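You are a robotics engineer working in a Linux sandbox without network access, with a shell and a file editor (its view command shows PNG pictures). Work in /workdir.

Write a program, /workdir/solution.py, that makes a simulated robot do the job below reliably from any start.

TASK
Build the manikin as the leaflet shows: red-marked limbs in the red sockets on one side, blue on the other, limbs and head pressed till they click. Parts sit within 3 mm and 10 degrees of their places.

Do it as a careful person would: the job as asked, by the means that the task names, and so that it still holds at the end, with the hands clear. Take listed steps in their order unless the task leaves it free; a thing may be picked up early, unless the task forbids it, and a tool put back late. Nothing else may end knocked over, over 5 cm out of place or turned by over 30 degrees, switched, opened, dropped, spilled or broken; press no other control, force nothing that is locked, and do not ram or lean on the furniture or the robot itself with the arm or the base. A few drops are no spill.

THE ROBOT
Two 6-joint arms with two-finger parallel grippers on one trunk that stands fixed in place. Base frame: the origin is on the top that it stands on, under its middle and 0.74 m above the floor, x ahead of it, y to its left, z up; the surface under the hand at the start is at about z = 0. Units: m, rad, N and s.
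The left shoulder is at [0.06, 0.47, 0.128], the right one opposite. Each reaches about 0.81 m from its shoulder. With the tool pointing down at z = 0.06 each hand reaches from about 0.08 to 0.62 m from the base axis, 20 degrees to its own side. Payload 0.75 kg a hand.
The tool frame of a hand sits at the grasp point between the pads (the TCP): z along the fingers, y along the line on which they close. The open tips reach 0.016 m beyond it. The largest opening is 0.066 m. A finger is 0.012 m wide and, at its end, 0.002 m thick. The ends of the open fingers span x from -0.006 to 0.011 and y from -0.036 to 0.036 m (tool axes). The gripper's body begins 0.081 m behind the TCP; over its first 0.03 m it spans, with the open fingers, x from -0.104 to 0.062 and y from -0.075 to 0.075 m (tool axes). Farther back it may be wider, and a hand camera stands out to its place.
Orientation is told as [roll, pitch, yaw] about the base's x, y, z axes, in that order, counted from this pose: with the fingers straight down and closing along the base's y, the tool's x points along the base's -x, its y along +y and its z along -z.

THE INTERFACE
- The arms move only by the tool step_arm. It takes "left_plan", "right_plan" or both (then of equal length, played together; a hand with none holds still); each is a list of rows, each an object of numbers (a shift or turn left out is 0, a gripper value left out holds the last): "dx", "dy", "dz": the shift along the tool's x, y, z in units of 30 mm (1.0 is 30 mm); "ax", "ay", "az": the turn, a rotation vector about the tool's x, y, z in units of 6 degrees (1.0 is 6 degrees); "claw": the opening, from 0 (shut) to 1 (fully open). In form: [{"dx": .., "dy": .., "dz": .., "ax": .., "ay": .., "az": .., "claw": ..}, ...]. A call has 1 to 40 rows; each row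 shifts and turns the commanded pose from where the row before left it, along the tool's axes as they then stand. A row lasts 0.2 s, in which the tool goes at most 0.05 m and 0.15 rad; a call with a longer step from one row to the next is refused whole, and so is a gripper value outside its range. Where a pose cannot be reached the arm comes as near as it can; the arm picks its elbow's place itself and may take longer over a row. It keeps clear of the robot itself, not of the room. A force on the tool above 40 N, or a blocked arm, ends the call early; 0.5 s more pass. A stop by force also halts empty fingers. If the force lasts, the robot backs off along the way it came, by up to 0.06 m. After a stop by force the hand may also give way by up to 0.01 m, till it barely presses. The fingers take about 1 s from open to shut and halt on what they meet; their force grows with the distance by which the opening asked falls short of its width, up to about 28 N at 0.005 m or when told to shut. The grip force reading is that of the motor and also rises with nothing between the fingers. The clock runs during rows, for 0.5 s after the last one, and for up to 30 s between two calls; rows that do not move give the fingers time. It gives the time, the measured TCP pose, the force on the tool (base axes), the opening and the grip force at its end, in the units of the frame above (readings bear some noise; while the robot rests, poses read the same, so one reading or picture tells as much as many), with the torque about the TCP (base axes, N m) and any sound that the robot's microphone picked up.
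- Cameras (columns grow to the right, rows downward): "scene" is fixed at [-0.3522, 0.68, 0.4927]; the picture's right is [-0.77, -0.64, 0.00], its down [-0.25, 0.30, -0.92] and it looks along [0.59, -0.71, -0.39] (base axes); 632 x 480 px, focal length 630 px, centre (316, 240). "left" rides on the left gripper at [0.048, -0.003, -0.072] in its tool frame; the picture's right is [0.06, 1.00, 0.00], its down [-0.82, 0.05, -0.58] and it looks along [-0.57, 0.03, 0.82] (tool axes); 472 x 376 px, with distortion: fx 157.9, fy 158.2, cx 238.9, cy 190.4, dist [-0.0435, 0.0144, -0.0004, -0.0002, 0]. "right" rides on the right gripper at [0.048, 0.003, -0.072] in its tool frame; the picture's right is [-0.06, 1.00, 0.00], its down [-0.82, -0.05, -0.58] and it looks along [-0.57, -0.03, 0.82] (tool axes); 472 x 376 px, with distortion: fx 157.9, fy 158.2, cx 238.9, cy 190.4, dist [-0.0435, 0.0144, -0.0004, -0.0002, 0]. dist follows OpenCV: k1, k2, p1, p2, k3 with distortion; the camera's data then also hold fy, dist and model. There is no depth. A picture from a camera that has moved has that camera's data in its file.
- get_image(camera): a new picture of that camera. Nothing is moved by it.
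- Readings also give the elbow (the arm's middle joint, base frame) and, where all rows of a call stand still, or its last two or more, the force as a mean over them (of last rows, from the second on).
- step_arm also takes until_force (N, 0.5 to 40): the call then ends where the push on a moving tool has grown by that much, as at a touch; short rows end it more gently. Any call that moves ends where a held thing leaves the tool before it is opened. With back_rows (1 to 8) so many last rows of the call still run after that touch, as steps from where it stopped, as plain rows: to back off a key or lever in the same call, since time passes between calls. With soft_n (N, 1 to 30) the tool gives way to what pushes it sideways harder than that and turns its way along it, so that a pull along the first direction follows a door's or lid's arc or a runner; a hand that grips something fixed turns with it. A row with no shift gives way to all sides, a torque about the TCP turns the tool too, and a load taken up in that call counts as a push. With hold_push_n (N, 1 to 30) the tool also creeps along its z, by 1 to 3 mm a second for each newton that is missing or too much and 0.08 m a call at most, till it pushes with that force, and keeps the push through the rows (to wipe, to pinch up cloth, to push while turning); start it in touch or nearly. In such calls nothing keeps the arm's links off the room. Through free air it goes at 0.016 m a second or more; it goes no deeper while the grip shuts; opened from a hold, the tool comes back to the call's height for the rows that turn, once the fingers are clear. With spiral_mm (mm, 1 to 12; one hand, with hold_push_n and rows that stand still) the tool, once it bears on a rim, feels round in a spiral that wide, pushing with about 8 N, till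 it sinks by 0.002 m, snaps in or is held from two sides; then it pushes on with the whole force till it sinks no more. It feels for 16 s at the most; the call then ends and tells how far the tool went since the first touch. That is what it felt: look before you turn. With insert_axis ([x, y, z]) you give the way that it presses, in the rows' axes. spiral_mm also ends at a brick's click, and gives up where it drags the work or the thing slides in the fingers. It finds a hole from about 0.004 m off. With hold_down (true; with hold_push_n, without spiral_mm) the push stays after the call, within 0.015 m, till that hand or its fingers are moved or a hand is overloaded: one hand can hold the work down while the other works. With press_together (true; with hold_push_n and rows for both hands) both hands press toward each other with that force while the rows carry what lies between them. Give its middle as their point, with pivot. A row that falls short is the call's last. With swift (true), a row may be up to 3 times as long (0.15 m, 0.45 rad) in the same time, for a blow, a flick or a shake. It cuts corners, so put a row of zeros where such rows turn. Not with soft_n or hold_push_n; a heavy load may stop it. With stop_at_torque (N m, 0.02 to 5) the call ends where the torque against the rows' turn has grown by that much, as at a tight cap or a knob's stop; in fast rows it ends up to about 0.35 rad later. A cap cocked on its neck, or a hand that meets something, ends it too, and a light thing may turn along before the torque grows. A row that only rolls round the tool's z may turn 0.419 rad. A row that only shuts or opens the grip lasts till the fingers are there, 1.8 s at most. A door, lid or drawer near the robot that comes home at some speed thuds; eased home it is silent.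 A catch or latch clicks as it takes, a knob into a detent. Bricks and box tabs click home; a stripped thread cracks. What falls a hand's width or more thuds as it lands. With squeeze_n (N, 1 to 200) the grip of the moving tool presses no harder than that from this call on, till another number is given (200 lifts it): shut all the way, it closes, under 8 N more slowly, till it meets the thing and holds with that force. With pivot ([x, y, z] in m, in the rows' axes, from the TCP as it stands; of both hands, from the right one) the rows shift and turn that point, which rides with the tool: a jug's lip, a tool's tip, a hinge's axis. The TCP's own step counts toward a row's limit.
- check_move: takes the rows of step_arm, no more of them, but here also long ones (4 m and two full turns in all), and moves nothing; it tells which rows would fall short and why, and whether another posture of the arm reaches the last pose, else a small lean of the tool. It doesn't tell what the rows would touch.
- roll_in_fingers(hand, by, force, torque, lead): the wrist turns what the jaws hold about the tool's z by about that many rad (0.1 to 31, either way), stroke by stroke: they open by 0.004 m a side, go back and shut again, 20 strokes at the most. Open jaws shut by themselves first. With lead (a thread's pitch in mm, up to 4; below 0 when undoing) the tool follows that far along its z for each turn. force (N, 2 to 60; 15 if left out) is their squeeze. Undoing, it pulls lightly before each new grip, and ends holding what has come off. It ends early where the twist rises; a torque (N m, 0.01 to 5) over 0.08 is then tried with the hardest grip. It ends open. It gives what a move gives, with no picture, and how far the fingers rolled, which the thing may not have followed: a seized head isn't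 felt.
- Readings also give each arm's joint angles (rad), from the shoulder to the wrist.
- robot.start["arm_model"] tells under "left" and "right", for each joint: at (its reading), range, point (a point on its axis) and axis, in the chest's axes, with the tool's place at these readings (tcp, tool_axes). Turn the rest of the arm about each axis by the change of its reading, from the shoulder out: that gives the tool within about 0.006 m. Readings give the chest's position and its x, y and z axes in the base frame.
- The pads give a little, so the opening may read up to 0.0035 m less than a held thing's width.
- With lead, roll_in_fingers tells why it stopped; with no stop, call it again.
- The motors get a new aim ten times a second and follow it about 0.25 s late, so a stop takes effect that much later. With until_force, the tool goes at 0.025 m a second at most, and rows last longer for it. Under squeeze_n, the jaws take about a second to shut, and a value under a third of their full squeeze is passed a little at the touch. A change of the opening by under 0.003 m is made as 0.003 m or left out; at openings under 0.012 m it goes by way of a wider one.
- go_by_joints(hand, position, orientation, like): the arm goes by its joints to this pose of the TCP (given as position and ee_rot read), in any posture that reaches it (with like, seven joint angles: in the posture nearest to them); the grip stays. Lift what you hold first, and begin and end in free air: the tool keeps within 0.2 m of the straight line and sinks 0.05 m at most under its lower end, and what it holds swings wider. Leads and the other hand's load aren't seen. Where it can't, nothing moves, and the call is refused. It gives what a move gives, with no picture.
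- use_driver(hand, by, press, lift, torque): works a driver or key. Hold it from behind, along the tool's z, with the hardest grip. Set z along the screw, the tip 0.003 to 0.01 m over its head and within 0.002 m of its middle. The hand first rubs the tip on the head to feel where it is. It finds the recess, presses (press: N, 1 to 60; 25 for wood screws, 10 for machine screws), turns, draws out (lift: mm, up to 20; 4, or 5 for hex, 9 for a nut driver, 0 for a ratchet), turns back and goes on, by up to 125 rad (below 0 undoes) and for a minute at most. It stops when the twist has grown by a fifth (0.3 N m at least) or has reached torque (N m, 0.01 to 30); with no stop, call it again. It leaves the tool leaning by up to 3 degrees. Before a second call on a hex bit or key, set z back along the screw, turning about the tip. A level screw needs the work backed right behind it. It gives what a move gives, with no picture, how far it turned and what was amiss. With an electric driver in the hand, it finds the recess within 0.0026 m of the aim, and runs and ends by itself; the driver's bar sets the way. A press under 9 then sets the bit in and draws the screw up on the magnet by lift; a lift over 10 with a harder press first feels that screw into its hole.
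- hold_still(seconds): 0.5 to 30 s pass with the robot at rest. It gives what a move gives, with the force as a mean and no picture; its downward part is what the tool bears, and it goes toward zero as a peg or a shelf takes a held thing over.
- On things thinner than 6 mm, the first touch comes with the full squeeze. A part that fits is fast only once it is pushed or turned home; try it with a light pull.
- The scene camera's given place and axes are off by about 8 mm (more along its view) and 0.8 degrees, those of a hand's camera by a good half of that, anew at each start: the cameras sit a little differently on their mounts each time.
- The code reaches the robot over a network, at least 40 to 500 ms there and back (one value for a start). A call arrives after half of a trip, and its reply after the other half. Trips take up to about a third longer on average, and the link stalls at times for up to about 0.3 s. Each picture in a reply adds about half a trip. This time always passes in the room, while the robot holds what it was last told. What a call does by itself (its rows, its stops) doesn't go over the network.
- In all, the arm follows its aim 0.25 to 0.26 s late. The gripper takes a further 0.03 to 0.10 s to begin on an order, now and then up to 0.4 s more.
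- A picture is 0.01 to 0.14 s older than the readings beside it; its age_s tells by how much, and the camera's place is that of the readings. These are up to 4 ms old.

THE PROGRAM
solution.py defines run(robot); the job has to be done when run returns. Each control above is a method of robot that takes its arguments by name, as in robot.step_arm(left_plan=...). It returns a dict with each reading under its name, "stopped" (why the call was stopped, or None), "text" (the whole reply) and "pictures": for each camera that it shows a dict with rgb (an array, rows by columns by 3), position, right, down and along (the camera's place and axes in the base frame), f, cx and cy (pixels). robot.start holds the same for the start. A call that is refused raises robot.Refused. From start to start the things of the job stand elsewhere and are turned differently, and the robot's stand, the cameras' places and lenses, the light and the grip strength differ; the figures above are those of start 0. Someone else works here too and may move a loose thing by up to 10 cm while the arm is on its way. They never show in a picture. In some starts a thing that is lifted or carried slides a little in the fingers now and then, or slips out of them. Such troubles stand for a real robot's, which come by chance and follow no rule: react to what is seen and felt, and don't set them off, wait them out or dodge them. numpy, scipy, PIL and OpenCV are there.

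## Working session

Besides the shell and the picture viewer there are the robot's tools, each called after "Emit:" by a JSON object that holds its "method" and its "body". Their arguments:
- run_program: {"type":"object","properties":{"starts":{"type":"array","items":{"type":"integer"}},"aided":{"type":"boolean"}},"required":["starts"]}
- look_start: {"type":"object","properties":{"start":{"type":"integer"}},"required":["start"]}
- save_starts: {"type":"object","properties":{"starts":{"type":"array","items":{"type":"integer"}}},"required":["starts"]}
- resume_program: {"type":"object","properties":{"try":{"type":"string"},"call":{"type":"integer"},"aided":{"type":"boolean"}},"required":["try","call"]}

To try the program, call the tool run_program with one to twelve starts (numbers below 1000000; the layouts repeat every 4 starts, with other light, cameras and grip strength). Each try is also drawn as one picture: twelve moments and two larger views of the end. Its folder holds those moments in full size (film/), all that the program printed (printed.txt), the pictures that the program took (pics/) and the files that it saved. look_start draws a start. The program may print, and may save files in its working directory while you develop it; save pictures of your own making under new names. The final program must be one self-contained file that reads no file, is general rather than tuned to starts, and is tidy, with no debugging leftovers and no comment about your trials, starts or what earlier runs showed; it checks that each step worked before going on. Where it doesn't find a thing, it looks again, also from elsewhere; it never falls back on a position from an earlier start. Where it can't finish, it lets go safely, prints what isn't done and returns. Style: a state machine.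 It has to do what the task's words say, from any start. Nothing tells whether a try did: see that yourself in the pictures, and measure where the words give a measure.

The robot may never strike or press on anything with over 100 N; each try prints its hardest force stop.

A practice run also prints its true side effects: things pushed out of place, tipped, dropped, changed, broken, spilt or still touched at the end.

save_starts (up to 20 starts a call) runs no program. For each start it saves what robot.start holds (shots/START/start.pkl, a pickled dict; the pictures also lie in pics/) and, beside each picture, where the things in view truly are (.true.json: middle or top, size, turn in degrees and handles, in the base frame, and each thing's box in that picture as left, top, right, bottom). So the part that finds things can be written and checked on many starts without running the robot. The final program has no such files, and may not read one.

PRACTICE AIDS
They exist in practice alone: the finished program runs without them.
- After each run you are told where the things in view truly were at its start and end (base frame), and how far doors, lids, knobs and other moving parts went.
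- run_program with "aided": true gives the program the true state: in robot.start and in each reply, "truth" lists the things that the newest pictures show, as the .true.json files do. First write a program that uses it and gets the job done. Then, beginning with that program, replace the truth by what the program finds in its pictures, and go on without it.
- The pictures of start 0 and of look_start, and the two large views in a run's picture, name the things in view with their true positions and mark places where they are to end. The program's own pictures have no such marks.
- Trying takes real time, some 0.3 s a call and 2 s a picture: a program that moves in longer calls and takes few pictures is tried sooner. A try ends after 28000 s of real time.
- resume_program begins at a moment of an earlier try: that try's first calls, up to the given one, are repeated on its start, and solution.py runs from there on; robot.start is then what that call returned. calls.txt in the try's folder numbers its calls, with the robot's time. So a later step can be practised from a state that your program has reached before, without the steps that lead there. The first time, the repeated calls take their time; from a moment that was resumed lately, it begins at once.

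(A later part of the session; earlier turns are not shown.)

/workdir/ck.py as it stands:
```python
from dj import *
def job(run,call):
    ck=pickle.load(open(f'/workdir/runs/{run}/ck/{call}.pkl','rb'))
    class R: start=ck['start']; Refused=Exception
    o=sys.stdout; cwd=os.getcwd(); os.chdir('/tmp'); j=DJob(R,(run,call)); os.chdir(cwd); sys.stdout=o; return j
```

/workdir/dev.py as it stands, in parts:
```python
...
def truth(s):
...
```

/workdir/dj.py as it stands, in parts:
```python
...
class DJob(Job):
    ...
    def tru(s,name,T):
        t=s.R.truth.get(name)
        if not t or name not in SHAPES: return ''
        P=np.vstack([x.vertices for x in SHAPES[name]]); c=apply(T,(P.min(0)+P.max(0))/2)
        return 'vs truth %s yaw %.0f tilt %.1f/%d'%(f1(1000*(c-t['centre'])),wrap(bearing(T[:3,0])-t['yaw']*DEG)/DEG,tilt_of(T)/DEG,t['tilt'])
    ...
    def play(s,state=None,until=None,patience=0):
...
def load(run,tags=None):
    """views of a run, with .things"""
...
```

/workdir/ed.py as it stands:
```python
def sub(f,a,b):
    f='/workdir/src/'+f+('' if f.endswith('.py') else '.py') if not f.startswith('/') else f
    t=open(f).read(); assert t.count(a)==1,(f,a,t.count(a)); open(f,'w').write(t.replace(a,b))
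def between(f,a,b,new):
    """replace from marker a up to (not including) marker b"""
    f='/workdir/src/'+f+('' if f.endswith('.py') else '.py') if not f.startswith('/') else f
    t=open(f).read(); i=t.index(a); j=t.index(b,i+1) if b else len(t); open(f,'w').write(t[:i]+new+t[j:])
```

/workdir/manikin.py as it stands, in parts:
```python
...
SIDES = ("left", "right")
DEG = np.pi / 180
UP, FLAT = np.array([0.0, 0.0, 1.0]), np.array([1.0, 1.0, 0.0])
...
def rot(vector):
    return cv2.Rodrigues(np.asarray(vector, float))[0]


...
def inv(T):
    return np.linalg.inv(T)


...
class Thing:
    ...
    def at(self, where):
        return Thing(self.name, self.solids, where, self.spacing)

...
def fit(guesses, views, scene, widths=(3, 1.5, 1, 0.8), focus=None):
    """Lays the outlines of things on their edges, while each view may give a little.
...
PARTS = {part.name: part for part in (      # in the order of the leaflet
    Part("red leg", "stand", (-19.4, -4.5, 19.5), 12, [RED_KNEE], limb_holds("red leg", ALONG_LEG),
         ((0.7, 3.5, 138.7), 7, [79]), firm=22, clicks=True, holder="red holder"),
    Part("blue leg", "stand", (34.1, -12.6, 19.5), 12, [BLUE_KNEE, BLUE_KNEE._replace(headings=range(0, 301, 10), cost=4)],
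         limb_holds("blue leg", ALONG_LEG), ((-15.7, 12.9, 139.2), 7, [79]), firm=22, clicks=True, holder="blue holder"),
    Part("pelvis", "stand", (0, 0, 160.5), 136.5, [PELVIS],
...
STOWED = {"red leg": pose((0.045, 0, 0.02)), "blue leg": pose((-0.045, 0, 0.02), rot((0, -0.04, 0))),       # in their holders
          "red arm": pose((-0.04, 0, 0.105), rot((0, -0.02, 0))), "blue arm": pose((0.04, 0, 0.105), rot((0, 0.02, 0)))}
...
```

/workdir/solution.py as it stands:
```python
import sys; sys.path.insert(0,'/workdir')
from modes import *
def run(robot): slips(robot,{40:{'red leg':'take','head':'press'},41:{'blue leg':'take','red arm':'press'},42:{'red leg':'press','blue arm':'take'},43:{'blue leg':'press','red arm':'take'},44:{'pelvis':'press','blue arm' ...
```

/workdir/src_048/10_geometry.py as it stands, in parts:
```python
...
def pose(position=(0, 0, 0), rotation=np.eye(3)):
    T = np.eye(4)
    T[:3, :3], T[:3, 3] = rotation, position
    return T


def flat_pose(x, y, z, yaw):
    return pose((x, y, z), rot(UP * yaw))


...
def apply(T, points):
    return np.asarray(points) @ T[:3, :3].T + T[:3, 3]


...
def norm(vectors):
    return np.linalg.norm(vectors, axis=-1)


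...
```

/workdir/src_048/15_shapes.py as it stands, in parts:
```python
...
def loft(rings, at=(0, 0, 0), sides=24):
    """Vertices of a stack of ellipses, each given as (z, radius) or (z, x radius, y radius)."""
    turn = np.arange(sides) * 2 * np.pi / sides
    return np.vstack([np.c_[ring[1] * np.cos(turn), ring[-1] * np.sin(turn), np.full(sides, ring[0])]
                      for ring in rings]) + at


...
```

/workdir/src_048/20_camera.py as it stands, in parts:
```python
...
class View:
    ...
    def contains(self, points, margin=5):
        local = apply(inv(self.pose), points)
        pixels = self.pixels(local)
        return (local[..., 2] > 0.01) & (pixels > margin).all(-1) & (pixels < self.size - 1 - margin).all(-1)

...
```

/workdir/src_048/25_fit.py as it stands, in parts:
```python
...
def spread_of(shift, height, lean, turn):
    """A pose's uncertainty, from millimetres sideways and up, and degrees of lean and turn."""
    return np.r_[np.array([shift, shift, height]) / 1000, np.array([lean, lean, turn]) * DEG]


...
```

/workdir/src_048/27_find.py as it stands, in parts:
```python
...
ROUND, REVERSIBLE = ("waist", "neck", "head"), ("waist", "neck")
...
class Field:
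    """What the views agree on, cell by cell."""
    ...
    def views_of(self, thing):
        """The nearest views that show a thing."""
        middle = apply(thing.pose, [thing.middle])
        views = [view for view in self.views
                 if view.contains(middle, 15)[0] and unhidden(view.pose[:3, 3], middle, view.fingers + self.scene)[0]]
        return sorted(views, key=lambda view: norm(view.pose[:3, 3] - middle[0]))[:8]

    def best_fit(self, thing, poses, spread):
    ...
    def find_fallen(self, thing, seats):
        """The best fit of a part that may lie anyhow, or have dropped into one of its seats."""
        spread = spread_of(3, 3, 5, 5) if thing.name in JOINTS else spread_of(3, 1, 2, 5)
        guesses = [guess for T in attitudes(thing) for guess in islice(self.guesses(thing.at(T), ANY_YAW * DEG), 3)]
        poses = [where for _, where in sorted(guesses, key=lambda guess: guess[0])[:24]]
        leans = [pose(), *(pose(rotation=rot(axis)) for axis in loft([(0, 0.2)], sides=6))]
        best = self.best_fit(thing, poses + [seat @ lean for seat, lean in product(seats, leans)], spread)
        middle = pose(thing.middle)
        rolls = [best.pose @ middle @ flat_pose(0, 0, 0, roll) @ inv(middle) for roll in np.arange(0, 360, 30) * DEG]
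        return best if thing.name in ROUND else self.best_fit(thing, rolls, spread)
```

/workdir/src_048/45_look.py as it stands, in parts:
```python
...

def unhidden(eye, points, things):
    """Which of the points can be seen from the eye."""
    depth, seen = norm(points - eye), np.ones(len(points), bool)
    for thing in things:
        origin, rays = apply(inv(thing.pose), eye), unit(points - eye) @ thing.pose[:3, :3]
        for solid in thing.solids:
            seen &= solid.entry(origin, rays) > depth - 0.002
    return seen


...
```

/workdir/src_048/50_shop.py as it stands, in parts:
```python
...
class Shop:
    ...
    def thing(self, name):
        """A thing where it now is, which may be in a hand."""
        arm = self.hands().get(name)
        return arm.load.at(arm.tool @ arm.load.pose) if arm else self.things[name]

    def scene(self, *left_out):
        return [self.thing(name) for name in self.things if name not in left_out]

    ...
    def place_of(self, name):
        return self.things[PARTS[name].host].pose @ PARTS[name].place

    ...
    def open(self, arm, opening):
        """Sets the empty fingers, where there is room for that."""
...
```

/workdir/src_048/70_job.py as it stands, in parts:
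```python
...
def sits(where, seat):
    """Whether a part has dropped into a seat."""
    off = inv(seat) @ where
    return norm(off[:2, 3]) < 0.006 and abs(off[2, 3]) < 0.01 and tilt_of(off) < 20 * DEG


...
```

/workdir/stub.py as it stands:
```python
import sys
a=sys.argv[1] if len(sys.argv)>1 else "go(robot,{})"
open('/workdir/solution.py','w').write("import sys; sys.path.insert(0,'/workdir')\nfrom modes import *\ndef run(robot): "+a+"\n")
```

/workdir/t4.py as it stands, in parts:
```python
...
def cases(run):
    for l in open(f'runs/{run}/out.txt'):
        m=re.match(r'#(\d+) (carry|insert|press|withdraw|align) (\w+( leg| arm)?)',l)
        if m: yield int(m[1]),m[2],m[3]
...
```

Emit:
{"method": "run_program", "body": {"starts": [40,41,42,43,44,45,46,47], "aided": true}}

```text
start 40: the program ran to its end; ended at 2508 s after 1348 calls; force stops 0; side effects: none; picture: runs/048_start40/film.png
truly, at the start (base frame, m): manikin stand middle [0.22, 0.08, 0.149], turned -89.0 degrees; manikin pelvis middle [0.131, -0.045, 0.016], turned -117.0 degrees; manikin waist ball middle [0.079, 0.071, 0.009], turned -81.0 degrees; manikin chest middle [0.04, 0.226, 0.029], turned -58.0 degrees; manikin neck middle [0.156, -0.145, 0.008], turned -112.0 degrees; straight manikin leg middle [0.27, 0.218, 0.084], turned -85.0 degrees; bent manikin leg middle [0.244, -0.094, 0.084], turned -91.0 degrees; raised manikin arm middle [0.261, 0.333, 0.15], turned -85.0 degrees; hanging manikin arm middle [0.235, -0.216, 0.07], turned -91.0 degrees; manikin head middle [0.047, -0.185, 0.02], turned -123.0 degrees; leaflet middle [0.485, 0.155, 0.133], turned -88.0 degrees; limb holder middle [0.242, -0.151, 0.053], turned -91.0 degrees; limb holder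 middle [0.268, 0.263, 0.053], turned -85.0 degrees
truly, at the end (base frame, m): manikin stand middle [0.22, 0.08, 0.149], turned -90.0 degrees; manikin pelvis middle [0.219, 0.08, 0.177], turned -89.0 degrees; manikin waist ball middle [0.22, 0.079, 0.202], turned -46.0 degrees; manikin chest middle [0.22, 0.08, 0.24], turned -90.0 degrees; manikin neck middle [0.22, 0.079, 0.277], turned -102.0 degrees; straight manikin leg middle [0.213, 0.099, 0.084], turned -91.0 degrees; bent manikin leg middle [0.21, 0.054, 0.084], turned -91.0 degrees; raised manikin arm middle [0.262, 0.333, 0.15], turned -85.0 degrees; hanging manikin arm middle [0.235, -0.216, 0.07], turned -91.0 degrees; manikin head middle [0.219, 0.079, 0.314], turned 89.0 degrees; limb holder middle [0.267, 0.263, 0.053], turned -85.0 degrees; ink pad middle [0.065, -0.72, 0.147], turned -90.0 degrees; leaflet middle [0.485, 0.155, 0.133], turned -88.0 degrees

start 41: the program ran to its end; ended at 1899 s after 1106 calls; force stops 0; side effects: none; picture: runs/048_start41/film.png
truly, at the start (base frame, m): manikin stand middle [0.299, 0.053, 0.149], turned -72.0 degrees; manikin pelvis middle [0.15, 0.027, 0.016], turned -83.0 degrees; manikin waist ball middle [0.071, 0.064, 0.009], turned -104.0 degrees; manikin chest middle [0.039, 0.165, 0.029], turned -53.0 degrees; manikin neck middle [0.131, -0.047, 0.008], turned -103.0 degrees; straight manikin leg middle [0.332, 0.247, 0.084], turned -69.0 degrees; bent manikin leg middle [0.338, -0.088, 0.084], turned -121.0 degrees; raised manikin arm middle [0.293, 0.356, 0.15], turned -69.0 degrees; hanging manikin arm middle [0.267, -0.188, 0.07], turned -121.0 degrees; manikin head middle [0.048, -0.128, 0.02], turned -117.0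 degrees; limb holder middle [0.306, -0.135, 0.053], turned -121.0 degrees; leaflet middle [0.532, 0.031, 0.133], turned -88.0 degrees; limb holder middle [0.318, 0.29, 0.053], turned -69.0 degrees
truly, at the end (base frame, m): manikin stand middle [0.298, 0.053, 0.149], turned -71.0 degrees; manikin pelvis middle [0.299, 0.053, 0.177], turned -70.0 degrees; manikin waist ball middle [0.299, 0.053, 0.202], turned -5.0 degrees; manikin chest middle [0.298, 0.053, 0.24], turned -71.0 degrees; manikin neck middle [0.299, 0.053, 0.277], turned 5.0 degrees; straight manikin leg middle [0.286, 0.069, 0.084], turned -73.0 degrees; bent manikin leg middle [0.297, 0.025, 0.084], turned -71.0 degrees; raised manikin arm middle [0.278, 0.112, 0.299], turned -71.0 degrees; hanging manikin arm middle [0.313, -0.005, 0.221], turned -69.0 degrees; manikin head middle [0.299, 0.053, 0.304], turned 99.0 degrees; limb holder middle [0.319, 0.291, 0.053], turned -68.0 degrees; ink pad middle [0.065, -0.72, 0.147], turned -90.0 degrees

start 42: the program ran to its end; ended at 2198 s after 1187 calls; force stops 0; side effects: none; picture: runs/048_start42/film.png
truly, at the start (base frame, m): manikin stand middle [0.24, -0.018, 0.149], turned -97.0 degrees; manikin pelvis middle [0.111, -0.026, 0.016], turned -107.0 degrees; manikin waist ball middle [0.105, 0.062, 0.009], turned -103.0 degrees; manikin chest middle [0.016, 0.186, 0.029], turned -102.0 degrees; manikin neck middle [0.025, -0.164, 0.008], turned -94.0 degrees; straight manikin leg middle [0.206, 0.203, 0.084], turned -107.0 degrees; bent manikin leg middle [0.232, -0.179, 0.084], turned -103.0 degrees; raised manikin arm middle [0.242, 0.313, 0.15], turned -107.0 degrees; hanging manikin arm middle [0.197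, -0.297, 0.07], turned -103.0 degrees; manikin head middle [0.032, -0.23, 0.02], turned -91.0 degrees; limb holder middle [0.218, -0.235, 0.053], turned -103.0 degrees; limb holder middle [0.222, 0.245, 0.053], turned -107.0 degrees
truly, at the end (base frame, m): manikin stand middle [0.241, -0.018, 0.149], turned -97.0 degrees; manikin pelvis middle [0.24, -0.018, 0.177], turned -98.0 degrees; manikin waist ball middle [0.241, -0.018, 0.202], turned -46.0 degrees; manikin chest middle [0.241, -0.018, 0.24], turned -98.0 degrees; manikin neck middle [0.24, -0.018, 0.277], turned 69.0 degrees; straight manikin leg middle [0.237, 0.002, 0.084], turned -97.0 degrees; bent manikin leg middle [0.227, -0.042, 0.084], turned -98.0 degrees; raised manikin arm middle [0.249, 0.043, 0.3], turned -98.0 degrees; hanging manikin arm middle [0.228, -0.076, 0.22], turned -95.0 degrees; manikin head middle [0.24, -0.018, 0.304], turned 113.0 degrees; limb holder middle [0.221, 0.245, 0.053], turned -107.0 degrees; limb holder middle [0.219, -0.237, 0.053], turned -105.0 degrees

start 43: the program ran to its end; ended at 2316 s after 1132 calls; force stops 0; side effects: none; picture: runs/048_start43/film.png
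truly, at the start (base frame, m): manikin stand middle [0.282, 0.024, 0.149], turned -93.0 degrees; manikin pelvis middle [0.166, -0.008, 0.016], turned -77.0 degrees; manikin waist ball middle [0.108, 0.078, 0.009], turned -115.0 degrees; manikin chest middle [0.154, 0.269, 0.029], turned -79.0 degrees; manikin neck middle [0.164, -0.104, 0.008], turned -115.0 degrees; straight manikin leg middle [0.316, 0.171, 0.084], turned -56.0 degrees; bent manikin leg middle [0.287, -0.147, 0.084], turned -114.0 degrees; raised manikin arm middle [0.254, 0.268, 0.15], turned -56.0 degrees; hanging manikin arm middle [0.231, -0.256, 0.07], turned -114.0 degrees; manikin head middle [0.152, -0.272, 0.02], turned -74.0 degrees; leaflet middle [0.509, 0.065, 0.133], turned -87.0 degrees; limb holder middle [0.293, 0.209, 0.053], turned -56.0 degrees; limb holder middle [0.262, -0.198, 0.053], turned -114.0 degrees
truly, at the end (base frame, m): manikin stand middle [0.282, 0.024, 0.149], turned -93.0 degrees; manikin pelvis middle [0.282, 0.024, 0.177], turned -91.0 degrees; manikin waist ball middle [0.282, 0.023, 0.202], turned -32.0 degrees; manikin chest middle [0.281, 0.024, 0.24], turned -92.0 degrees; manikin neck middle [0.282, 0.024, 0.277], turned -130.0 degrees; straight manikin leg middle [0.276, 0.043, 0.084], turned -94.0 degrees; bent manikin leg middle [0.27, -0.001, 0.084], turned -93.0 degrees; raised manikin arm middle [0.284, 0.086, 0.299], turned -92.0 degrees; hanging manikin arm middle [0.273, -0.035, 0.221], turned -93.0 degrees; manikin head middle [0.282, 0.024, 0.304], turned 41.0 degrees; ink pad middle [0.065, -0.72, 0.147], turned -90.0 degrees; limb holder middle [0.293, 0.21, 0.053], turned -56.0 degrees; limb holder middle [0.263, -0.202, 0.053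], turned -116.0 degrees

start 44: the program ran to its end; ended at 2083 s after 1048 calls; force stops 0; side effects: none; picture: runs/048_start44/film.png
truly, at the start (base frame, m): manikin stand middle [0.22, 0.08, 0.149], turned -89.0 degrees; manikin pelvis middle [0.131, -0.045, 0.016], turned -117.0 degrees; manikin chest middle [0.04, 0.226, 0.029], turned -58.0 degrees; manikin neck middle [0.156, -0.145, 0.008], turned -112.0 degrees; straight manikin leg middle [0.27, 0.218, 0.084], turned -85.0 degrees; bent manikin leg middle [0.244, -0.094, 0.084], turned -91.0 degrees; raised manikin arm middle [0.261, 0.333, 0.15], turned -85.0 degrees; hanging manikin arm middle [0.235, -0.216, 0.07], turned -91.0 degrees; manikin head middle [0.047, -0.185, 0.02], turned -123.0 degrees; leaflet middle [0.485, 0.155, 0.133], turned -88.0 degrees; limb holder middle [0.242, -0.151, 0.053], turned -91.0 degrees; limb holder middle [0.268, 0.263, 0.053], turned -85.0 degrees
truly, at the end (base frame, m): manikin stand middle [0.219, 0.08, 0.149], turned -90.0 degrees; manikin pelvis middle [0.22, 0.08, 0.177], turned -87.0 degrees; manikin waist ball middle [0.079, 0.071, 0.009], turned -81.0 degrees; manikin chest middle [0.04, 0.226, 0.029], turned -58.0 degrees; manikin neck middle [0.156, -0.145, 0.008], turned -112.0 degrees; straight manikin leg middle [0.213, 0.099, 0.084], turned -90.0 degrees; bent manikin leg middle [0.209, 0.054, 0.084], turned -89.0 degrees; raised manikin arm middle [0.261, 0.333, 0.15], turned -85.0 degrees; hanging manikin arm middle [0.234, -0.211, 0.07], turned -93.0 degrees; manikin head middle [0.047, -0.185, 0.02], turned -123.0 degrees; limb holder middle [0.268, 0.263, 0.053], turned -85.0 degrees; ink pad middle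 [0.065, -0.72, 0.147], turned -90.0 degrees; leaflet middle [0.485, 0.155, 0.133], turned -88.0 degrees

start 45: the program ran to its end; ended at 1795 s after 1042 calls; force stops 0; side effects: none; picture: runs/048_start45/film.png
truly, at the start (base frame, m): manikin stand middle [0.299, 0.053, 0.149], turned -72.0 degrees; manikin pelvis middle [0.15, 0.027, 0.016], turned -83.0 degrees; manikin waist ball middle [0.071, 0.064, 0.009], turned -104.0 degrees; manikin chest middle [0.039, 0.165, 0.029], turned -53.0 degrees; manikin neck middle [0.131, -0.047, 0.008], turned -103.0 degrees; straight manikin leg middle [0.332, 0.247, 0.084], turned -69.0 degrees; bent manikin leg middle [0.338, -0.088, 0.084], turned -121.0 degrees; raised manikin arm middle [0.293, 0.356, 0.15], turned -69.0 degrees; hanging manikin arm middle [0.267, -0.188, 0.07], turned -121.0 degrees; limb holder middle [0.306, -0.135, 0.053], turned -121.0 degrees; leaflet middle [0.532, 0.031, 0.133], turned -88.0 degrees; limb holder middle [0.318, 0.29, 0.053], turned -69.0 degrees
truly, at the end (base frame, m): manikin stand middle [0.298, 0.053, 0.149], turned -72.0 degrees; manikin pelvis middle [0.298, 0.053, 0.177], turned -76.0 degrees; manikin waist ball middle [0.298, 0.053, 0.202], turned -12.0 degrees; manikin chest middle [0.298, 0.053, 0.24], turned -73.0 degrees; manikin neck middle [0.298, 0.053, 0.277], turned 9.0 degrees; straight manikin leg middle [0.286, 0.069, 0.084], turned -72.0 degrees; bent manikin leg middle [0.296, 0.025, 0.084], turned -73.0 degrees; raised manikin arm middle [0.279, 0.112, 0.299], turned -73.0 degrees; hanging manikin arm middle [0.311, -0.006, 0.221], turned -70.0 degrees; manikin head middle [0.298, 0.053, 0.304], turned -35.0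 degrees; limb holder middle [0.316, 0.291, 0.053], turned -70.0 degrees; ink pad middle [0.065, -0.72, 0.147], turned -90.0 degrees

start 46: the program ran to its end; ended at 2914 s after 1338 calls; force stops 0; side effects: none; picture: runs/048_start46/film.png
truly, at the start (base frame, m): manikin stand middle [0.24, -0.018, 0.149], turned -97.0 degrees; manikin pelvis middle [0.111, -0.026, 0.016], turned -107.0 degrees; manikin waist ball middle [0.105, 0.062, 0.009], turned -103.0 degrees; manikin chest middle [0.016, 0.186, 0.029], turned -102.0 degrees; manikin neck middle [0.025, -0.164, 0.008], turned -94.0 degrees; straight manikin leg middle [0.206, 0.203, 0.084], turned -107.0 degrees; bent manikin leg middle [0.232, -0.179, 0.084], turned -103.0 degrees; raised manikin arm middle [0.242, 0.313, 0.15], turned -107.0 degrees; hanging manikin arm middle [0.197, -0.297, 0.07], turned -103.0 degrees; manikin head middle [0.032, -0.23, 0.02], turned -91.0 degrees; limb holder middle [0.222, 0.245, 0.053], turned -107.0 degrees; limb holder middle [0.218, -0.235, 0.053], turned -103.0 degrees; leaflet middle [0.443, 0.067, 0.133], turned -92.0 degrees
truly, at the end (base frame, m): manikin stand middle [0.24, -0.018, 0.149], turned -97.0 degrees; manikin pelvis middle [0.24, -0.018, 0.177], turned -96.0 degrees; manikin waist ball middle [0.24, -0.018, 0.202], turned -73.0 degrees; manikin chest middle [0.24, -0.018, 0.24], turned -97.0 degrees; manikin neck middle [0.24, -0.018, 0.277], turned 86.0 degrees; straight manikin leg middle [0.236, 0.001, 0.084], turned -97.0 degrees; bent manikin leg middle [0.227, -0.042, 0.084], turned -97.0 degrees; raised manikin arm middle [0.248, 0.043, 0.3], turned -98.0 degrees; hanging manikin arm middle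 [0.227, -0.077, 0.22], turned -95.0 degrees; manikin head middle [0.24, -0.018, 0.304], turned 113.0 degrees; limb holder middle [0.222, 0.245, 0.053], turned -107.0 degrees; limb holder middle [0.218, -0.236, 0.053], turned -104.0 degrees

start 47: the program ran to its end; ended at 2229 s after 1187 calls; force stops 0; side effects: none; picture: runs/048_start47/film.png
truly, at the start (base frame, m): manikin stand middle [0.282, 0.024, 0.149], turned -93.0 degrees; manikin pelvis middle [0.166, -0.008, 0.016], turned -77.0 degrees; manikin waist ball middle [0.108, 0.078, 0.009], turned -115.0 degrees; manikin chest middle [0.154, 0.269, 0.029], turned -79.0 degrees; manikin neck middle [0.164, -0.104, 0.008], turned -115.0 degrees; straight manikin leg middle [0.316, 0.171, 0.084], turned -56.0 degrees; bent manikin leg middle [0.287, -0.147, 0.084], turned -114.0 degrees; raised manikin arm middle [0.254, 0.268, 0.15], turned -56.0 degrees; hanging manikin arm middle [0.231, -0.256, 0.07], turned -114.0 degrees; manikin head middle [0.152, -0.272, 0.02], turned -74.0 degrees; leaflet middle [0.509, 0.065, 0.133], turned -87.0 degrees; limb holder middle [0.293, 0.209, 0.053], turned -56.0 degrees; limb holder middle [0.262, -0.198, 0.053], turned -114.0 degrees
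truly, at the end (base frame, m): manikin stand middle [0.281, 0.025, 0.149], turned -94.0 degrees; manikin pelvis middle [0.282, 0.025, 0.177], turned -92.0 degrees; manikin waist ball middle [0.281, 0.025, 0.202], turned -41.0 degrees; manikin chest middle [0.281, 0.025, 0.24], turned -94.0 degrees; manikin neck middle [0.282, 0.025, 0.277], turned -167.0 degrees; straight manikin leg middle [0.277, 0.044, 0.084], turned -95.0 degrees; bent manikin leg middle [0.269, 0.0, 0.084], turned -95.0 degrees; raised manikin arm middle [0.285, 0.086, 0.3], turned -94.0 degrees; hanging manikin arm middle [0.272, -0.034, 0.22], turned -93.0 degrees; manikin head middle [0.281, 0.024, 0.304], turned 40.0 degrees; ink pad middle [0.065, -0.72, 0.147], turned -90.0 degrees; limb holder middle [0.294, 0.209, 0.053], turned -57.0 degrees; limb holder middle [0.262, -0.199, 0.053], turned -113.0 degrees
```

```bash
cd /workdir
for s in 40 41 42 43 44 45 46 47; do echo "== $s"; grep -E "FORCED|TROUBLE|fallen|END|CRASH|MOVED" runs/048_start$s/out.txt | cut -c1-130 | head -14; done
```

```text
== 40
FORCED take red leg
TROUBLE #96 free red leg the red leg has slipped out of the fingers
   fallen red leg True 24 [273.9 218.5 22.8] vs truth [0.7 -0.  2.1] yaw -1 tilt 0.3/0
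   fallen red leg True 27 [274. 218.5 23.5] vs truth [0.9 -0.  2.8] yaw 0 tilt 0.3/0
TROUBLE #207 take red leg the red leg has not come away in the fingers
   fallen red leg True 22 [273.6 218.3 23. ] vs truth [0.5 0.7 2.3] yaw 0 tilt 0.1/0
   fallen red leg True 25 [274. 218.4 23.7] vs truth [0.8 0.9 3. ] yaw 1 tilt 0.2/0
!!MOVED #536 chest [0.04, 0.226, 0.029] -58.0 0 -> [0.107, 0.258, 0.029] -57.0 0
TROUBLE #539 reach chest the chest does not stand as it seemed to
FORCED press head
TROUBLE #795 free head the head has slipped out of the fingers
   fallen head False 24 [222.7 78.1 287.2] vs truth [3.6 -0.7 -6.8] yaw -178 tilt 0.7/3
   fallen head False 28 [220.2 74.7 287.1] vs truth [-1. -0.6 -7.4] yaw -178 tilt 12.4/3
TROUBLE #890 seek head not found: head
== 41
FORCED take blue leg
TROUBLE #182 free blue leg the blue leg has slipped out of the fingers
!!MOVED #186 blue leg [0.337, -0.088, 0.084] -120.0 2 -> [0.34, -0.084, 0.084] -121.0 7
   fallen blue leg True 24 [331.5 -95.7 23.5] vs truth [1.1 1.3 1.6] yaw -0 tilt 6.5/7
   fallen blue leg True 28 [331.4 -95.3 24.2] vs truth [1. 1.6 2.3] yaw -1 tilt 6.4/7
FORCED press red arm
TROUBLE #966 free red arm the red arm has slipped out of the fingers
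   fallen red arm True 24 [289.  85.4 257.3] vs truth [-0.5 0.3 1.4] yaw 2 tilt 1.2/2
   fallen red arm True 26 [286.  84.6 257.4] vs truth [-2.4 -0.3 1.5] yaw 1 tilt 0.9/2
END ['red leg', 'blue leg', 'pelvis', 'waist', 'chest', 'neck', 'head', 'blue arm', 'red arm'] []
== 42
FORCED press red leg
TROUBLE #130 free red leg the red leg has slipped out of the fingers
   fallen red leg True 24 [236.6  3.4 23.5] vs truth [-0.7 1.2 0.9] yaw 1 tilt 0.9/0
   fallen red leg True 28 [236.9  3.7 23.5] vs truth [-0.5 1.3 0.9] yaw 2 tilt 0.8/0
FORCED take blue arm
TROUBLE #791 free blue arm the blue arm has slipped out of the fingers
   fallen blue arm True 23 [208.7 -272.2 107.7] vs truth [-1.2 1.8 1.9] yaw -1 tilt 1.5/2
   fallen blue arm True 25 [208.3 -272.2 106.8] vs truth [-1.2 1.6 1. ] yaw -0 tilt 1.6/2
!!MOVED #1068 red arm [0.245, 0.044, 0.299] -95.0 0 -> [0.252, 0.043, 0.3] -100.0 0
!!MOVED #1068 blue arm [0.231, -0.077, 0.22] -92.0 0 -> [0.225, -0.076, 0.22] -97.0 0
END ['red leg', 'blue leg', 'pelvis', 'waist', 'chest', 'neck', 'head', 'blue arm', 'red arm'] []
== 43
FORCED press blue leg
TROUBLE #194 free blue leg the blue leg has slipped out of the fingers
   fallen blue leg True 24 [264.2 -10.4 23.5] vs truth [-3.9 -1.3 1.9] yaw -1 tilt 1.7/2
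   fallen blue leg True 28 [263.8 -10.6 24.9] vs truth [-4.7 -1.5 3.2] yaw -0 tilt 1.5/2
!!MOVED #703 blue holder [0.262, -0.198, 0.053] -114.0 1 -> [0.263, -0.202, 0.053] -116.0 0
FORCED take red arm
TROUBLE #893 free red arm the red arm has slipped out of the fingers
   fallen red arm True 24 [270.3 242.4 107.6] vs truth [-2.1 -1.3 1.5] yaw 0 tilt 1.7/3
   fallen red arm True 26 [270.5 243.1 108.1] vs truth [-1.9 -0.8 2.1] yaw 2 tilt 1.9/3
END ['red leg', 'blue leg', 'pelvis', 'waist', 'chest', 'neck', 'head', 'blue arm', 'red arm'] []
== 44
!!MOVED #218 blue arm [0.235, -0.216, 0.07] -91.0 2 -> [0.234, -0.211, 0.07] -93.0 2
!!MOVED #218 blue holder [0.242, -0.151, 0.053] -91.0 0 -> [0.243, -0.146, 0.053] -93.0 0
FORCED press pelvis
TROUBLE #338 free pelvis the pelvis has slipped out of the fingers
   fallen pelvis True 24 [218.7 78.9 162.1] vs truth [1.6 -1.  0.9] yaw 0 tilt 10.7/0
   fallen pelvis False 28 [0. 0. 0.] vs truth [-220.  -80. -160.9] yaw 87 tilt 0.0/0
TROUBLE #435 seek pelvis not found: pelvis
   fallen pelvis False 22 [0. 0. 0.] vs truth [-220.  -80. -160.9] yaw 87 tilt 0.0/0
   fallen pelvis False 22 [0. 0. 0.] vs truth [-220.  -80. -160.9] yaw 87 tilt 0.0/0
TROUBLE #506 seek pelvis not found: pelvis
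   fallen pelvis False 24 [0. 0. 0.] vs truth [-220.  -80. -160.9] yaw 87 tilt 0.0/0
   fallen pelvis False 24 [0. 0. 0.] vs truth [-220.  -80. -160.9] yaw 87 tilt 0.0/0
TROUBLE #583 seek pelvis not found: pelvis
   fallen pelvis False 24 [0. 0. 0.] vs truth [-220.  -80. -160.9] yaw 87 tilt 0.0/0
== 45
FORCED press waist
TROUBLE #314 free waist the waist has slipped out of the fingers
   fallen waist True 24 [298.2 54.1 194.4] vs truth [1.6 0.9 1.3] yaw -66 tilt 11.4/0
   fallen waist True 28 [298.1 52.3 194.6] vs truth [0.4 1.9 1.5] yaw -65 tilt 10.6/0
FORCED take head
TROUBLE #548 free head the head has slipped out of the fingers
   fallen head True 23 [49.8 -128.4  0.6] vs truth [1.7 -0.5 0.6] yaw 165 tilt 0.5/0
   fallen head True 27 [49.8 -128.8  1.7] vs truth [1.8 -0.8 1.7] yaw -67 tilt 0.2/0
END ['red leg', 'blue leg', 'pelvis', 'waist', 'chest', 'neck', 'head', 'blue arm', 'red arm'] []
== 46
FORCED press chest
TROUBLE #375 free chest the chest has slipped out of the fingers
   fallen chest True 24 [237.8 -17.6 210.5] vs truth [0.5 0.1 -0.5] yaw 1 tilt 5.3/0
   fallen chest False 28 [238.4 -17. 210.8] vs truth [0.6 1. -0.2] yaw -180 tilt 4.3/0
TROUBLE #471 seek chest not found: chest
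   fallen chest False 23 [0. 0. 0.] vs truth [-240.  18. -210.9] yaw 94 tilt 0.0/0
   fallen chest False 23 [0. 0. 0.] vs truth [-240.  18. -210.9] yaw 94 tilt 0.0/0
TROUBLE #545 seek chest not found: chest
   fallen chest False 24 [0. 0. 0.] vs truth [-240.  18. -210.9] yaw 94 tilt 0.0/0
   fallen chest False 24 [0. 0. 0.] vs truth [-240.  18. -210.9] yaw 94 tilt 0.0/0
TROUBLE #622 seek chest not found: chest
   fallen chest True 24 [236.3 -16.1 210.4] vs truth [-0.7 1.2 -0.7] yaw 1 tilt 6.1/0
   fallen chest True 28 [241. -17.2 210.6] vs truth [0.5 0.7 -0.4] yaw 1 tilt 1.1/0
FORCED take neck
== 47
FORCED press neck
TROUBLE #473 free neck the neck has slipped out of the fingers
   fallen neck True 24 [277.4 19.6 270.3] vs truth [-3.8 -2.1 0.7] yaw 78 tilt 11.4/0
   fallen neck True 28 [279.6 21.9 270.2] vs truth [-3.2 -2.4 0.6] yaw 78 tilt 11.2/0
FORCED press red arm
!!MOVED #891 blue arm [0.265, -0.034, 0.22] -100.0 0 -> [0.261, -0.031, 0.22] -104.0 0
!!MOVED #892 red arm [0.299, 0.086, 0.3] -105.0 3 -> [0.295, 0.087, 0.3] -102.0 2
TROUBLE #892 free red arm the red arm has slipped out of the fingers
   fallen red arm True 24 [285.2 56. 256.3] vs truth [-3.8 -2.  1. ] yaw -0 tilt 0.5/2
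   fallen red arm True 26 [286.8 55.1 256.7] vs truth [-3.2 -2.2 1. ] yaw 2 tilt 0.8/2
!!MOVED #1042 red arm [0.294, 0.085, 0.3] -102.0 0 -> [0.285, 0.086, 0.3] -93.0 0
!!MOVED #1042 blue arm [0.264, -0.032, 0.22] -102.0 0 -> [0.272, -0.034, 0.22] -93.0 0
END ['red leg', 'blue leg', 'pelvis', 'waist', 'chest', 'neck', 'head', 'blue arm', 'red arm'] []
```

```bash
cd /workdir && sed -n '112,150p' dj.py; grep -n "survey\|seek" runs/048_start40/out.txt | tail -22 | head -8;  grep -n "^#.*\(survey\|seek\)" runs/048_start44/out.txt | head -6; grep -n "^#.*\(survey\|seek\)" runs/048_start46/out.txt | head -12;  grep -n "^#.*\(survey\|seek\|check\|choose\)" runs/048_start45/out.txt runs/048_start47/out.txt | grep -A2 "seek"; sed -n 1,187p src/25_fit.py | grep -n "def \|FITS\|Fit" 
```

```text
    """views of a run, with .things"""
    f=open(f'/workdir/runs/{run}/log.pkl','rb'); start=pickle.load(f); L={}; rigs={k:Rig(start,k) for k in SIDES}
    while True:
        try: e=pickle.load(f)
        except Exception: break
        if 'tag' in e:
            if tags is None or int(e['tag']) in tags: L[e['tag']]=e
        else:
            for t,th in zip(e['tags'],e.get('then') or [{}]*99):
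                if t in L: L[t]['scene']={n:th.get(n,pose())@T for n,T in e['scene'].items()}
            for k,er,c in zip(SIDES,e['errors'],e['casts']): rigs[k].correct(er); rigs[k].cast=c
    V={}
    for e in L.values():
        rig=rigs[e['side']]; T=rig.chain.forward(e['q'])[0]@rig.told_mount
        v=View(dict(rgb=e['rgb'],f=e['focal'][0],fy=e['focal'][1],cx=e['centre'][0]+.5,cy=e['centre'][1]+.5,dist=e['dist'],position=T[:3,3],right=T[:3,0],down=T[:3,1],along=T[:3,2]),rig,e['q'],e['opening'])
        v.tag=e['tag']; v.e=e; v.other_arm=arm_things(rigs['left' if e['side']=='right' else 'right'],*e['other'])
        v.things={n:Thing(n,SHAPES[n],T) for n,T in e['scene'].items() if n in SHAPES}; V[int(v.tag)]=v
    return V
def show(run,tags=None,cols=4,k=1,lines=True,pick=None):
    from mod import tile
    V=load(run,tags); ims=[]
    for t,v in V.items():
        if (pick and not pick(v.e)): continue
        im=cv2.resize(v.rgb[...,::-1],None,fx=k,fy=k,interpolation=cv2.INTER_CUBIC); th=list(v.things.values())
        for x in th if lines else []:
            p,_,_=visible_outline(v,x,th,4/k)
            for a in v.project(apply(x.pose,p)): cv2.circle(im,tuple(int(round(b)) for b in (a+.5)*k-.5),0 if k<2 else 1,(255,0,255),-1)
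        im=np.ascontiguousarray(im[::-1,::-1]); cv2.putText(im,'%d %s %s %s'%(t,v.e['side'][0],v.e['state'],v.e['name']),(2,14),0,.5,(0,255,255),1); ims.append(im)
    tile(ims,cols)
61:#210 survey red leg t423 real462 w35.6 
72:#281 seek red leg t551 real577 w65.5 
267:#542 survey chest t1020 real1179 w60.5 
275:#618 seek chest t1148 real1311 w65.9 
399:#798 survey head t1423 real1717 w51.5 
406:#876 seek head t1556 real1854 w65.5 
409:TROUBLE #890 seek head not found: head
412:#893 survey head t1609 real1922 w65.5 
2:#2 survey  t6 real3  
12:#78 seek  t142 real181  
208:#341 survey pelvis t595 real691 w57.0 
218:#418 seek pelvis t737 real818 w66.0 
224:#438 survey pelvis t816 real905 w66.0 
234:#506 seek pelvis t949 real1020 w66.0 
2:#1 survey  t3 real2  
12:#77 seek  t144 real182  
236:#378 survey chest t683 real768 w59.8 
244:#455 seek chest t832 real896 w65.5 
250:#474 survey chest t911 real993 w65.5 
258:#545 seek chest t1058 real1124 w65.5 
264:#548 survey chest t1058 real1171 w65.5 
272:#622 seek chest t1223 real1304 w65.5 
278:#625 survey chest t1223 real1356 w65.5 
286:#699 seek chest t1385 real1482 w65.5 
308:#741 survey neck t1519 real1621 w38.2 
315:#817 seek neck t1671 real1764 w65.9 
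runs/048_start45/out.txt:12:#78 seek  t132 real174  
runs/048_start45/out.txt:13:#78 choose  t132 real174  
runs/048_start45/out.txt:54:#134 check red leg t234 real281 w23.3 
--
runs/048_start45/out.txt:198:#394 seek waist t647 real714 w65.9 
runs/048_start45/out.txt:201:#411 check waist t720 real778 w65.9 
runs/048_start45/out.txt:204:#413 choose waist t720 real783 w65.9 
--
runs/048_start45/out.txt:307:#625 seek head t1054 real1147 w65.7 
runs/048_start45/out.txt:310:#641 choose head t1127 real1220 w65.7 
runs/048_start45/out.txt:367:#714 check head t1228 real1412 w38.2 
--
runs/048_start47/out.txt:12:#78 seek  t133 real166  
runs/048_start47/out.txt:13:#78 choose  t133 real166  
runs/048_start47/out.txt:57:#135 check red leg t251 real302 w23.0 
--
runs/048_start47/out.txt:313:#553 seek neck t885 real1041 w65.9 
runs/048_start47/out.txt:316:#567 check neck t936 real1093 w65.9 
runs/048_start47/out.txt:321:#575 choose neck t954 real1109 w65.9 
--
runs/048_start47/out.txt:565:#972 seek red arm t1578 real1990 w65.9 
runs/048_start47/out.txt:568:#979 check red arm t1624 real2072 w65.9 
runs/048_start47/out.txt:584:#999 check red arm t1676 real2123 w0.0 
11:Fit = namedtuple("Fit", "pose score count")
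12:FITS = 0.15     # the share of an outline that lies on edges if the thing is there
15:def spread_of(shift, height, lean, turn):
20:def tints(view):
26:def likeness(view, material):
41:def sample(image, pixels):
46:def visible_outline(view, thing, scene, spacing=2.5):
70:def find_edges(view, points, normals, materials, reach):
96:def pick_edges(offsets, merit, moved, width):
104:def outline_lines(view, thing, scene, reach):
116:def fit(guesses, views, scene, widths=(3, 1.5, 1, 0.8), focus=None):
140:            return [Fit(guess[0].pose, 0.0, 0) for guess in guesses]
157:    return [Fit(thing.pose, votes[owner == i].sum() / (np.sum(owner == i) + 5), np.sum(owner == i)) for i, thing in enumerate(things)]
160:def search(guess, views, scene, wide):
161:    """Fits one thing from many first poses within a wide spread, and gives the best fit."""
170:def find_swung(guess, views, scene, tool):
179:def best_guess(J, merit, spread, reach):
```

```bash
cd /workdir && export OMP_NUM_THREADS=1 && python - <<'E'
from ed import *
sub('27_find','''        """The nearest views that show a thing."""
        middle = apply(thing.pose, [thing.middle])
        views = [view for view in self.views
                 if view.contains(middle, 15)[0] and unhidden(view.pose[:3, 3], middle, view.fingers + self.scene)[0]]
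        return sorted(views, key=lambda view: norm(view.pose[:3, 3] - middle[0]))[:8]
''','''        """The nearest views that show a thing; the rod, which may run through its middle, doesn't hide it."""
        middle = apply(thing.pose, [thing.middle])
        views = [view for view in self.views
                 if view.contains(middle, 15)[0] and unhidden(view.pose[:3, 3], middle, view.fingers + self.scene, 0.007)[0]]
        return sorted(views, key=lambda view: norm(view.pose[:3, 3] - middle[0]))[:8]
''')
sub('45_look','''def unhidden(eye, points, things):
    """Which of the points can be seen from the eye."""
''','''def unhidden(eye, points, things, sunk=0.002):
    """Which of the points can be seen from the eye, if they may lie so deep in a thing."""
''')
sub('45_look','> depth - 0.002','> depth - sunk')
between('27_find','''        leans = [pose(), *(pose(rotation''',None,'''        lying = self.best_fit(thing, poses, spread)
        if thing.name not in ROUND:
            middle = pose(thing.middle)
            rolls = [lying.pose @ middle @ flat_pose(0, 0, 0, roll) @ inv(middle) for roll in np.arange(0, 360, 30) * DEG]
            lying = self.best_fit(thing, rolls, spread)
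        ways_in = [pose(UP * height) for height in (0, 0.005, 0.01)] + [pose(rotation=rot(axis)) for axis in loft([(0, 0.2)], sides=6)]
        seated = self.best_fit(thing, [seat @ way for seat, way in product(seats, ways_in)], spread)
        return max(lying, seated, key=lambda fit: fit.score)
''')
sub('70_job','abs(off[2, 3]) < 0.01 and','abs(off[2, 3]) < 0.015 and')
E
python build.py; tail -18 src/27_find.py; cat > t5.py <<'E'
from ck import *
import re
for run in sys.argv[1:]:
    L=[re.match(r'#(\d+) (\w+) (\w+( leg| arm)?)?',l) for l in open(f'runs/{run}/out.txt')]; L=[(int(m[1]),m[2],m[3]) for m in L if m]; done=0
    for i,(n,st,name) in enumerate(L):
        if st!='seek' or not name or done>=3: continue
        s=job(run,n)
        if name not in s.upset: continue
        done+=1; V=load(run,range(L[i-1][0]+1,L[i+1][0]+1)); V={k:v for k,v in V.items()}
        for v in V.values(): v.rig=s.arms[SIDES.index(v.e['side'])].rig
        for vs in([v for k,v in V.items() if k<=n],[v for k,v in V.items() if v.e['state'] in('survey','seek')]):
            holder=PARTS[name].holder; seats=[s.place_of(name)]+([s.things[holder].pose@STOWED[name]] if holder else [])
            f=Field(vs,s.scene(name,'unknown')).find_fallen(s.things[name].at(pose()),seats)
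            print(run,n,name,len(vs),'%.2f'%f.score,s.tru(name,f.pose),[bool(sits(f.pose,x)) for x in seats],flush=True)
E
timeout 570 python t5.py 048_start40 048_start44 048_start46 048_start45 048_start47 2>&1 | cut -c1-170
```

```text
        guesses = (where for _, where in self.guesses(thing, YAWS.get(thing.name, ANY_YAW) * DEG))
        guesses = islice((where for where in guesses if all(norm((where - twin.pose)[:3, 3]) > 0.1 for twin in twins)), 4)
        anew, again = (self.best_fit(thing, poses, spread_of(3, 0.7, 0.01, 5)) for poses in (guesses, [before]))
        return anew if anew.score > max(again.score + 0.04, FOUND) or again.score <= FOUND else again

    def find_fallen(self, thing, seats):
        """The best fit of a part that may lie anyhow, or have dropped into one of its seats."""
        spread = spread_of(3, 3, 5, 5) if thing.name in JOINTS else spread_of(3, 1, 2, 5)
        guesses = [guess for T in attitudes(thing) for guess in islice(self.guesses(thing.at(T), ANY_YAW * DEG), 3)]
        poses = [where for _, where in sorted(guesses, key=lambda guess: guess[0])[:24]]
        lying = self.best_fit(thing, poses, spread)
        if thing.name not in ROUND:
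            middle = pose(thing.middle)
            rolls = [lying.pose @ middle @ flat_pose(0, 0, 0, roll) @ inv(middle) for roll in np.arange(0, 360, 30) * DEG]
            lying = self.best_fit(thing, rolls, spread)
        ways_in = [pose(UP * height) for height in (0, 0.005, 0.01)] + [pose(rotation=rot(axis)) for axis in loft([(0, 0.2)], sides=6)]
        seated = self.best_fit(thing, [seat @ way for seat, way in product(seats, ways_in)], spread)
        return max(lying, seated, key=lambda fit: fit.score)
048_start40 175 red leg 24 0.38 vs truth [0.1 -0.3 1.6] yaw -0 tilt 0.2/0 [False, True]
048_start40 175 red leg 27 0.47 vs truth [0.9 0. 3.2] yaw 0 tilt 0.3/0 [False, True]
048_start40 281 red leg 22 0.38 vs truth [0.1 0.6 2. ] yaw 1 tilt 0.1/0 [False, True]
048_start40 281 red leg 25 0.47 vs truth [0.8 0.9 3.2] yaw 1 tilt 0.2/0 [False, True]
048_start40 876 head 24 0.37 vs truth [-0.6 0.8 1.3] yaw -177 tilt 1.1/3 [True]
048_start40 876 head 30 0.39 vs truth [-0.6 0.8 0.7] yaw -179 tilt 2.4/3 [True]
048_start44 418 pelvis 24 0.36 vs truth [1. -0.3 0.6] yaw -1 tilt 0.3/0 [True]
048_start44 418 pelvis 30 0.39 vs truth [1.3 -0.  0.6] yaw 1 tilt 1.0/0 [True]
048_start44 506 pelvis 22 0.36 vs truth [1. -0.4 0.8] yaw 0 tilt 0.2/0 [True]
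048_start44 506 pelvis 24 0.36 vs truth [1. -0.4 0.8] yaw 0 tilt 0.2/0 [True]
048_start44 583 pelvis 24 0.37 vs truth [1. -0.4 0.5] yaw -0 tilt 0.2/0 [True]
048_start44 583 pelvis 26 0.37 vs truth [1. -0.4 0.5] yaw -0 tilt 0.2/0 [True]
048_start46 455 chest 24 0.30 vs truth [-0.3 1.1 -0.4] yaw 1 tilt 5.5/0 [True]
048_start46 455 chest 30 0.38 vs truth [-0.3 0.6 -0.1] yaw 0 tilt 0.4/0 [True]
048_start46 545 chest 23 0.28 vs truth [-0.2 -0. -0.2] yaw -0 tilt 5.9/0 [True]
048_start46 545 chest 25 0.28 vs truth [-0.1 0. -0.2] yaw 0 tilt 6.0/0 [True]
048_start46 622 chest 24 0.30 vs truth [-0.3 0.6 -0. ] yaw 1 tilt 4.2/0 [True]
048_start46 622 chest 26 0.30 vs truth [-0.3 0.6 -0. ] yaw 1 tilt 4.2/0 [True]
048_start45 394 waist 24 0.34 vs truth [1.1 0.6 1.4] yaw -66 tilt 11.3/0 [True]
048_start45 394 waist 28 0.35 vs truth [-0.1 1.  1.2] yaw -66 tilt 1.3/0 [True]
048_start45 625 head 23 0.46 vs truth [1.7 -0.5 0.6] yaw 165 tilt 0.5/0 [False]
048_start45 625 head 27 0.48 vs truth [1.8 -0.8 1.7] yaw -67 tilt 0.2/0 [False]
048_start47 553 neck 24 0.31 vs truth [-3.4 -2.5 0.9] yaw 77 tilt 11.1/0 [True]
048_start47 553 neck 28 0.34 vs truth [-3.5 -2.1 0.4] yaw 77 tilt 0.8/0 [True]
048_start47 972 red arm 24 0.32 vs truth [-3.8 -2.2 0.8] yaw -0 tilt 0.4/2 [True, False]
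048_start47 972 red arm 26 0.32 vs truth [-3.2 -2.4 0.5] yaw 2 tilt 0.6/2 [True, False]
```

```bash
cd /workdir && export OMP_NUM_THREADS=1
cat > t6.py <<'E'
# score of a part hypothesised in its place on the rod while it is really elsewhere
from ck import *
import re
for run in sys.argv[1:]:
    L=[re.match(r'#(\d+) (\w+) (\w+( leg| arm)?)?',l) for l in open(f'runs/{run}/out.txt')]; L=[(int(m[1]),m[2],m[3]) for m in L if m]
    for i,(n,st,name) in enumerate(L):
        if st!='seek' or not name: continue
        s=job(run,n); V=load(run,range(L[i-1][0]+1,n+1)); vs=[v for v in V.values() if v.e['state']=='survey']
        if len(vs)<10: continue
        order=list(PARTS); todo=[order[len(s.built)]]
        if sits(pose(np.array(s.R.truth[todo[0]]['centre'])-s.things[todo[0]].middle*UP)*1,pose(s.place_of(todo[0])[:3,3])) or s.R.truth[todo[0]]['centre'][2]>.16:
            s.things[todo[0]].pose=s.place_of(todo[0]); todo=order[len(s.built)+1:][:1]
        for nm in todo:
            F=Field.__new__(Field); F.views=vs; F.scene=s.scene(nm,'unknown'); th=s.things[nm].at(pose()); sp=spread_of(3,3,5,5) if nm in JOINTS else spread_of(3,1,2,5)
            ways=[pose(UP*h) for h in (0,.005,.01)]+[pose(rotation=rot(a)) for a in loft([(0,.2)],sides=6)]
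            f=F.best_fit(th,[s.place_of(nm)@w for w in ways],sp)
            print(run,n,nm,'truth',s.R.truth[nm]['centre'],'false seat %.2f/%d'%(f.score,f.count),bool(sits(f.pose,s.place_of(nm))),flush=True)
E
timeout 560 python t6.py 048_start41 048_start42 048_start43 048_start45 048_start46 048_start47 031_start44 031_start47 031_start48 031_start50 2>&1 | cut -c1-170
```

```text
048_start41 263 blue leg truth [0.34, -0.084, 0.084] false seat 0.09/264 False
048_start42 212 blue leg truth [0.232, -0.179, 0.084] false seat 0.10/252 False
048_start42 867 blue arm truth [0.197, -0.297, 0.07] false seat 0.11/320 True
048_start43 275 blue leg truth [0.272, 0.001, 0.085] false seat 0.38/325 True
048_start43 975 red arm truth [0.255, 0.269, 0.15] false seat 0.07/424 True
048_start45 394 chest truth [0.039, 0.165, 0.029] false seat 0.04/316 True
048_start45 625 head truth [0.048, -0.128, 0.02] false seat 0.06/166 True
048_start46 455 neck truth [0.025, -0.164, 0.008] false seat 0.06/85 True
048_start46 545 neck truth [0.025, -0.164, 0.008] false seat 0.06/91 True
048_start46 622 neck truth [0.025, -0.164, 0.008] false seat 0.05/72 False
048_start46 699 neck truth [0.025, -0.164, 0.008] false seat 0.08/65 True
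048_start46 817 neck truth [0.024, -0.163, 0.008] false seat 0.05/71 True
048_start47 553 head truth [0.152, -0.272, 0.02] false seat 0.07/211 False
031_start47 684 red arm truth [0.254, 0.268, 0.15] false seat 0.08/332 True
031_start47 738 red arm truth [0.254, 0.268, 0.15] false seat 0.08/368 False
031_start47 798 red arm truth [0.254, 0.268, 0.15] false seat 0.09/340 True
031_start47 859 red arm truth [0.254, 0.268, 0.15] false seat 0.09/389 False
031_start47 920 red arm truth [0.254, 0.268, 0.15] false seat 0.09/343 True
031_start48 377 waist truth [0.16, 0.149, 0.009] false seat 0.10/89 True
031_start48 606 neck truth [0.383, 0.019, 0.01] false seat 0.08/103 False
031_start48 732 neck truth [0.117, -0.117, 0.01] false seat 0.11/75 False
031_start50 1135 blue arm truth [0.058, -0.063, 0.007] false seat 0.14/366 True
031_start50 1267 red arm truth [0.242, 0.313, 0.15] false seat 0.06/145 True
031_start50 1328 red arm truth [0.242, 0.313, 0.15] false seat 0.06/176 True
```

```bash
cd /workdir && cat >> modes.py <<'E'
def again(robot,run,n,count):
    s=DJob(robot,(run,n)); s.things['unknown']=s.things[s.name].at(s.things['unknown'].pose)
    s.play(patience=9,until=lambda s:len(s.checked)==count)
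E
python stub.py "again(robot,'048_start40',798,7)"; cat solution.py
```

```text
import sys; sys.path.insert(0,'/workdir')
from modes import *
def run(robot): again(robot,'048_start40',798,7)
```

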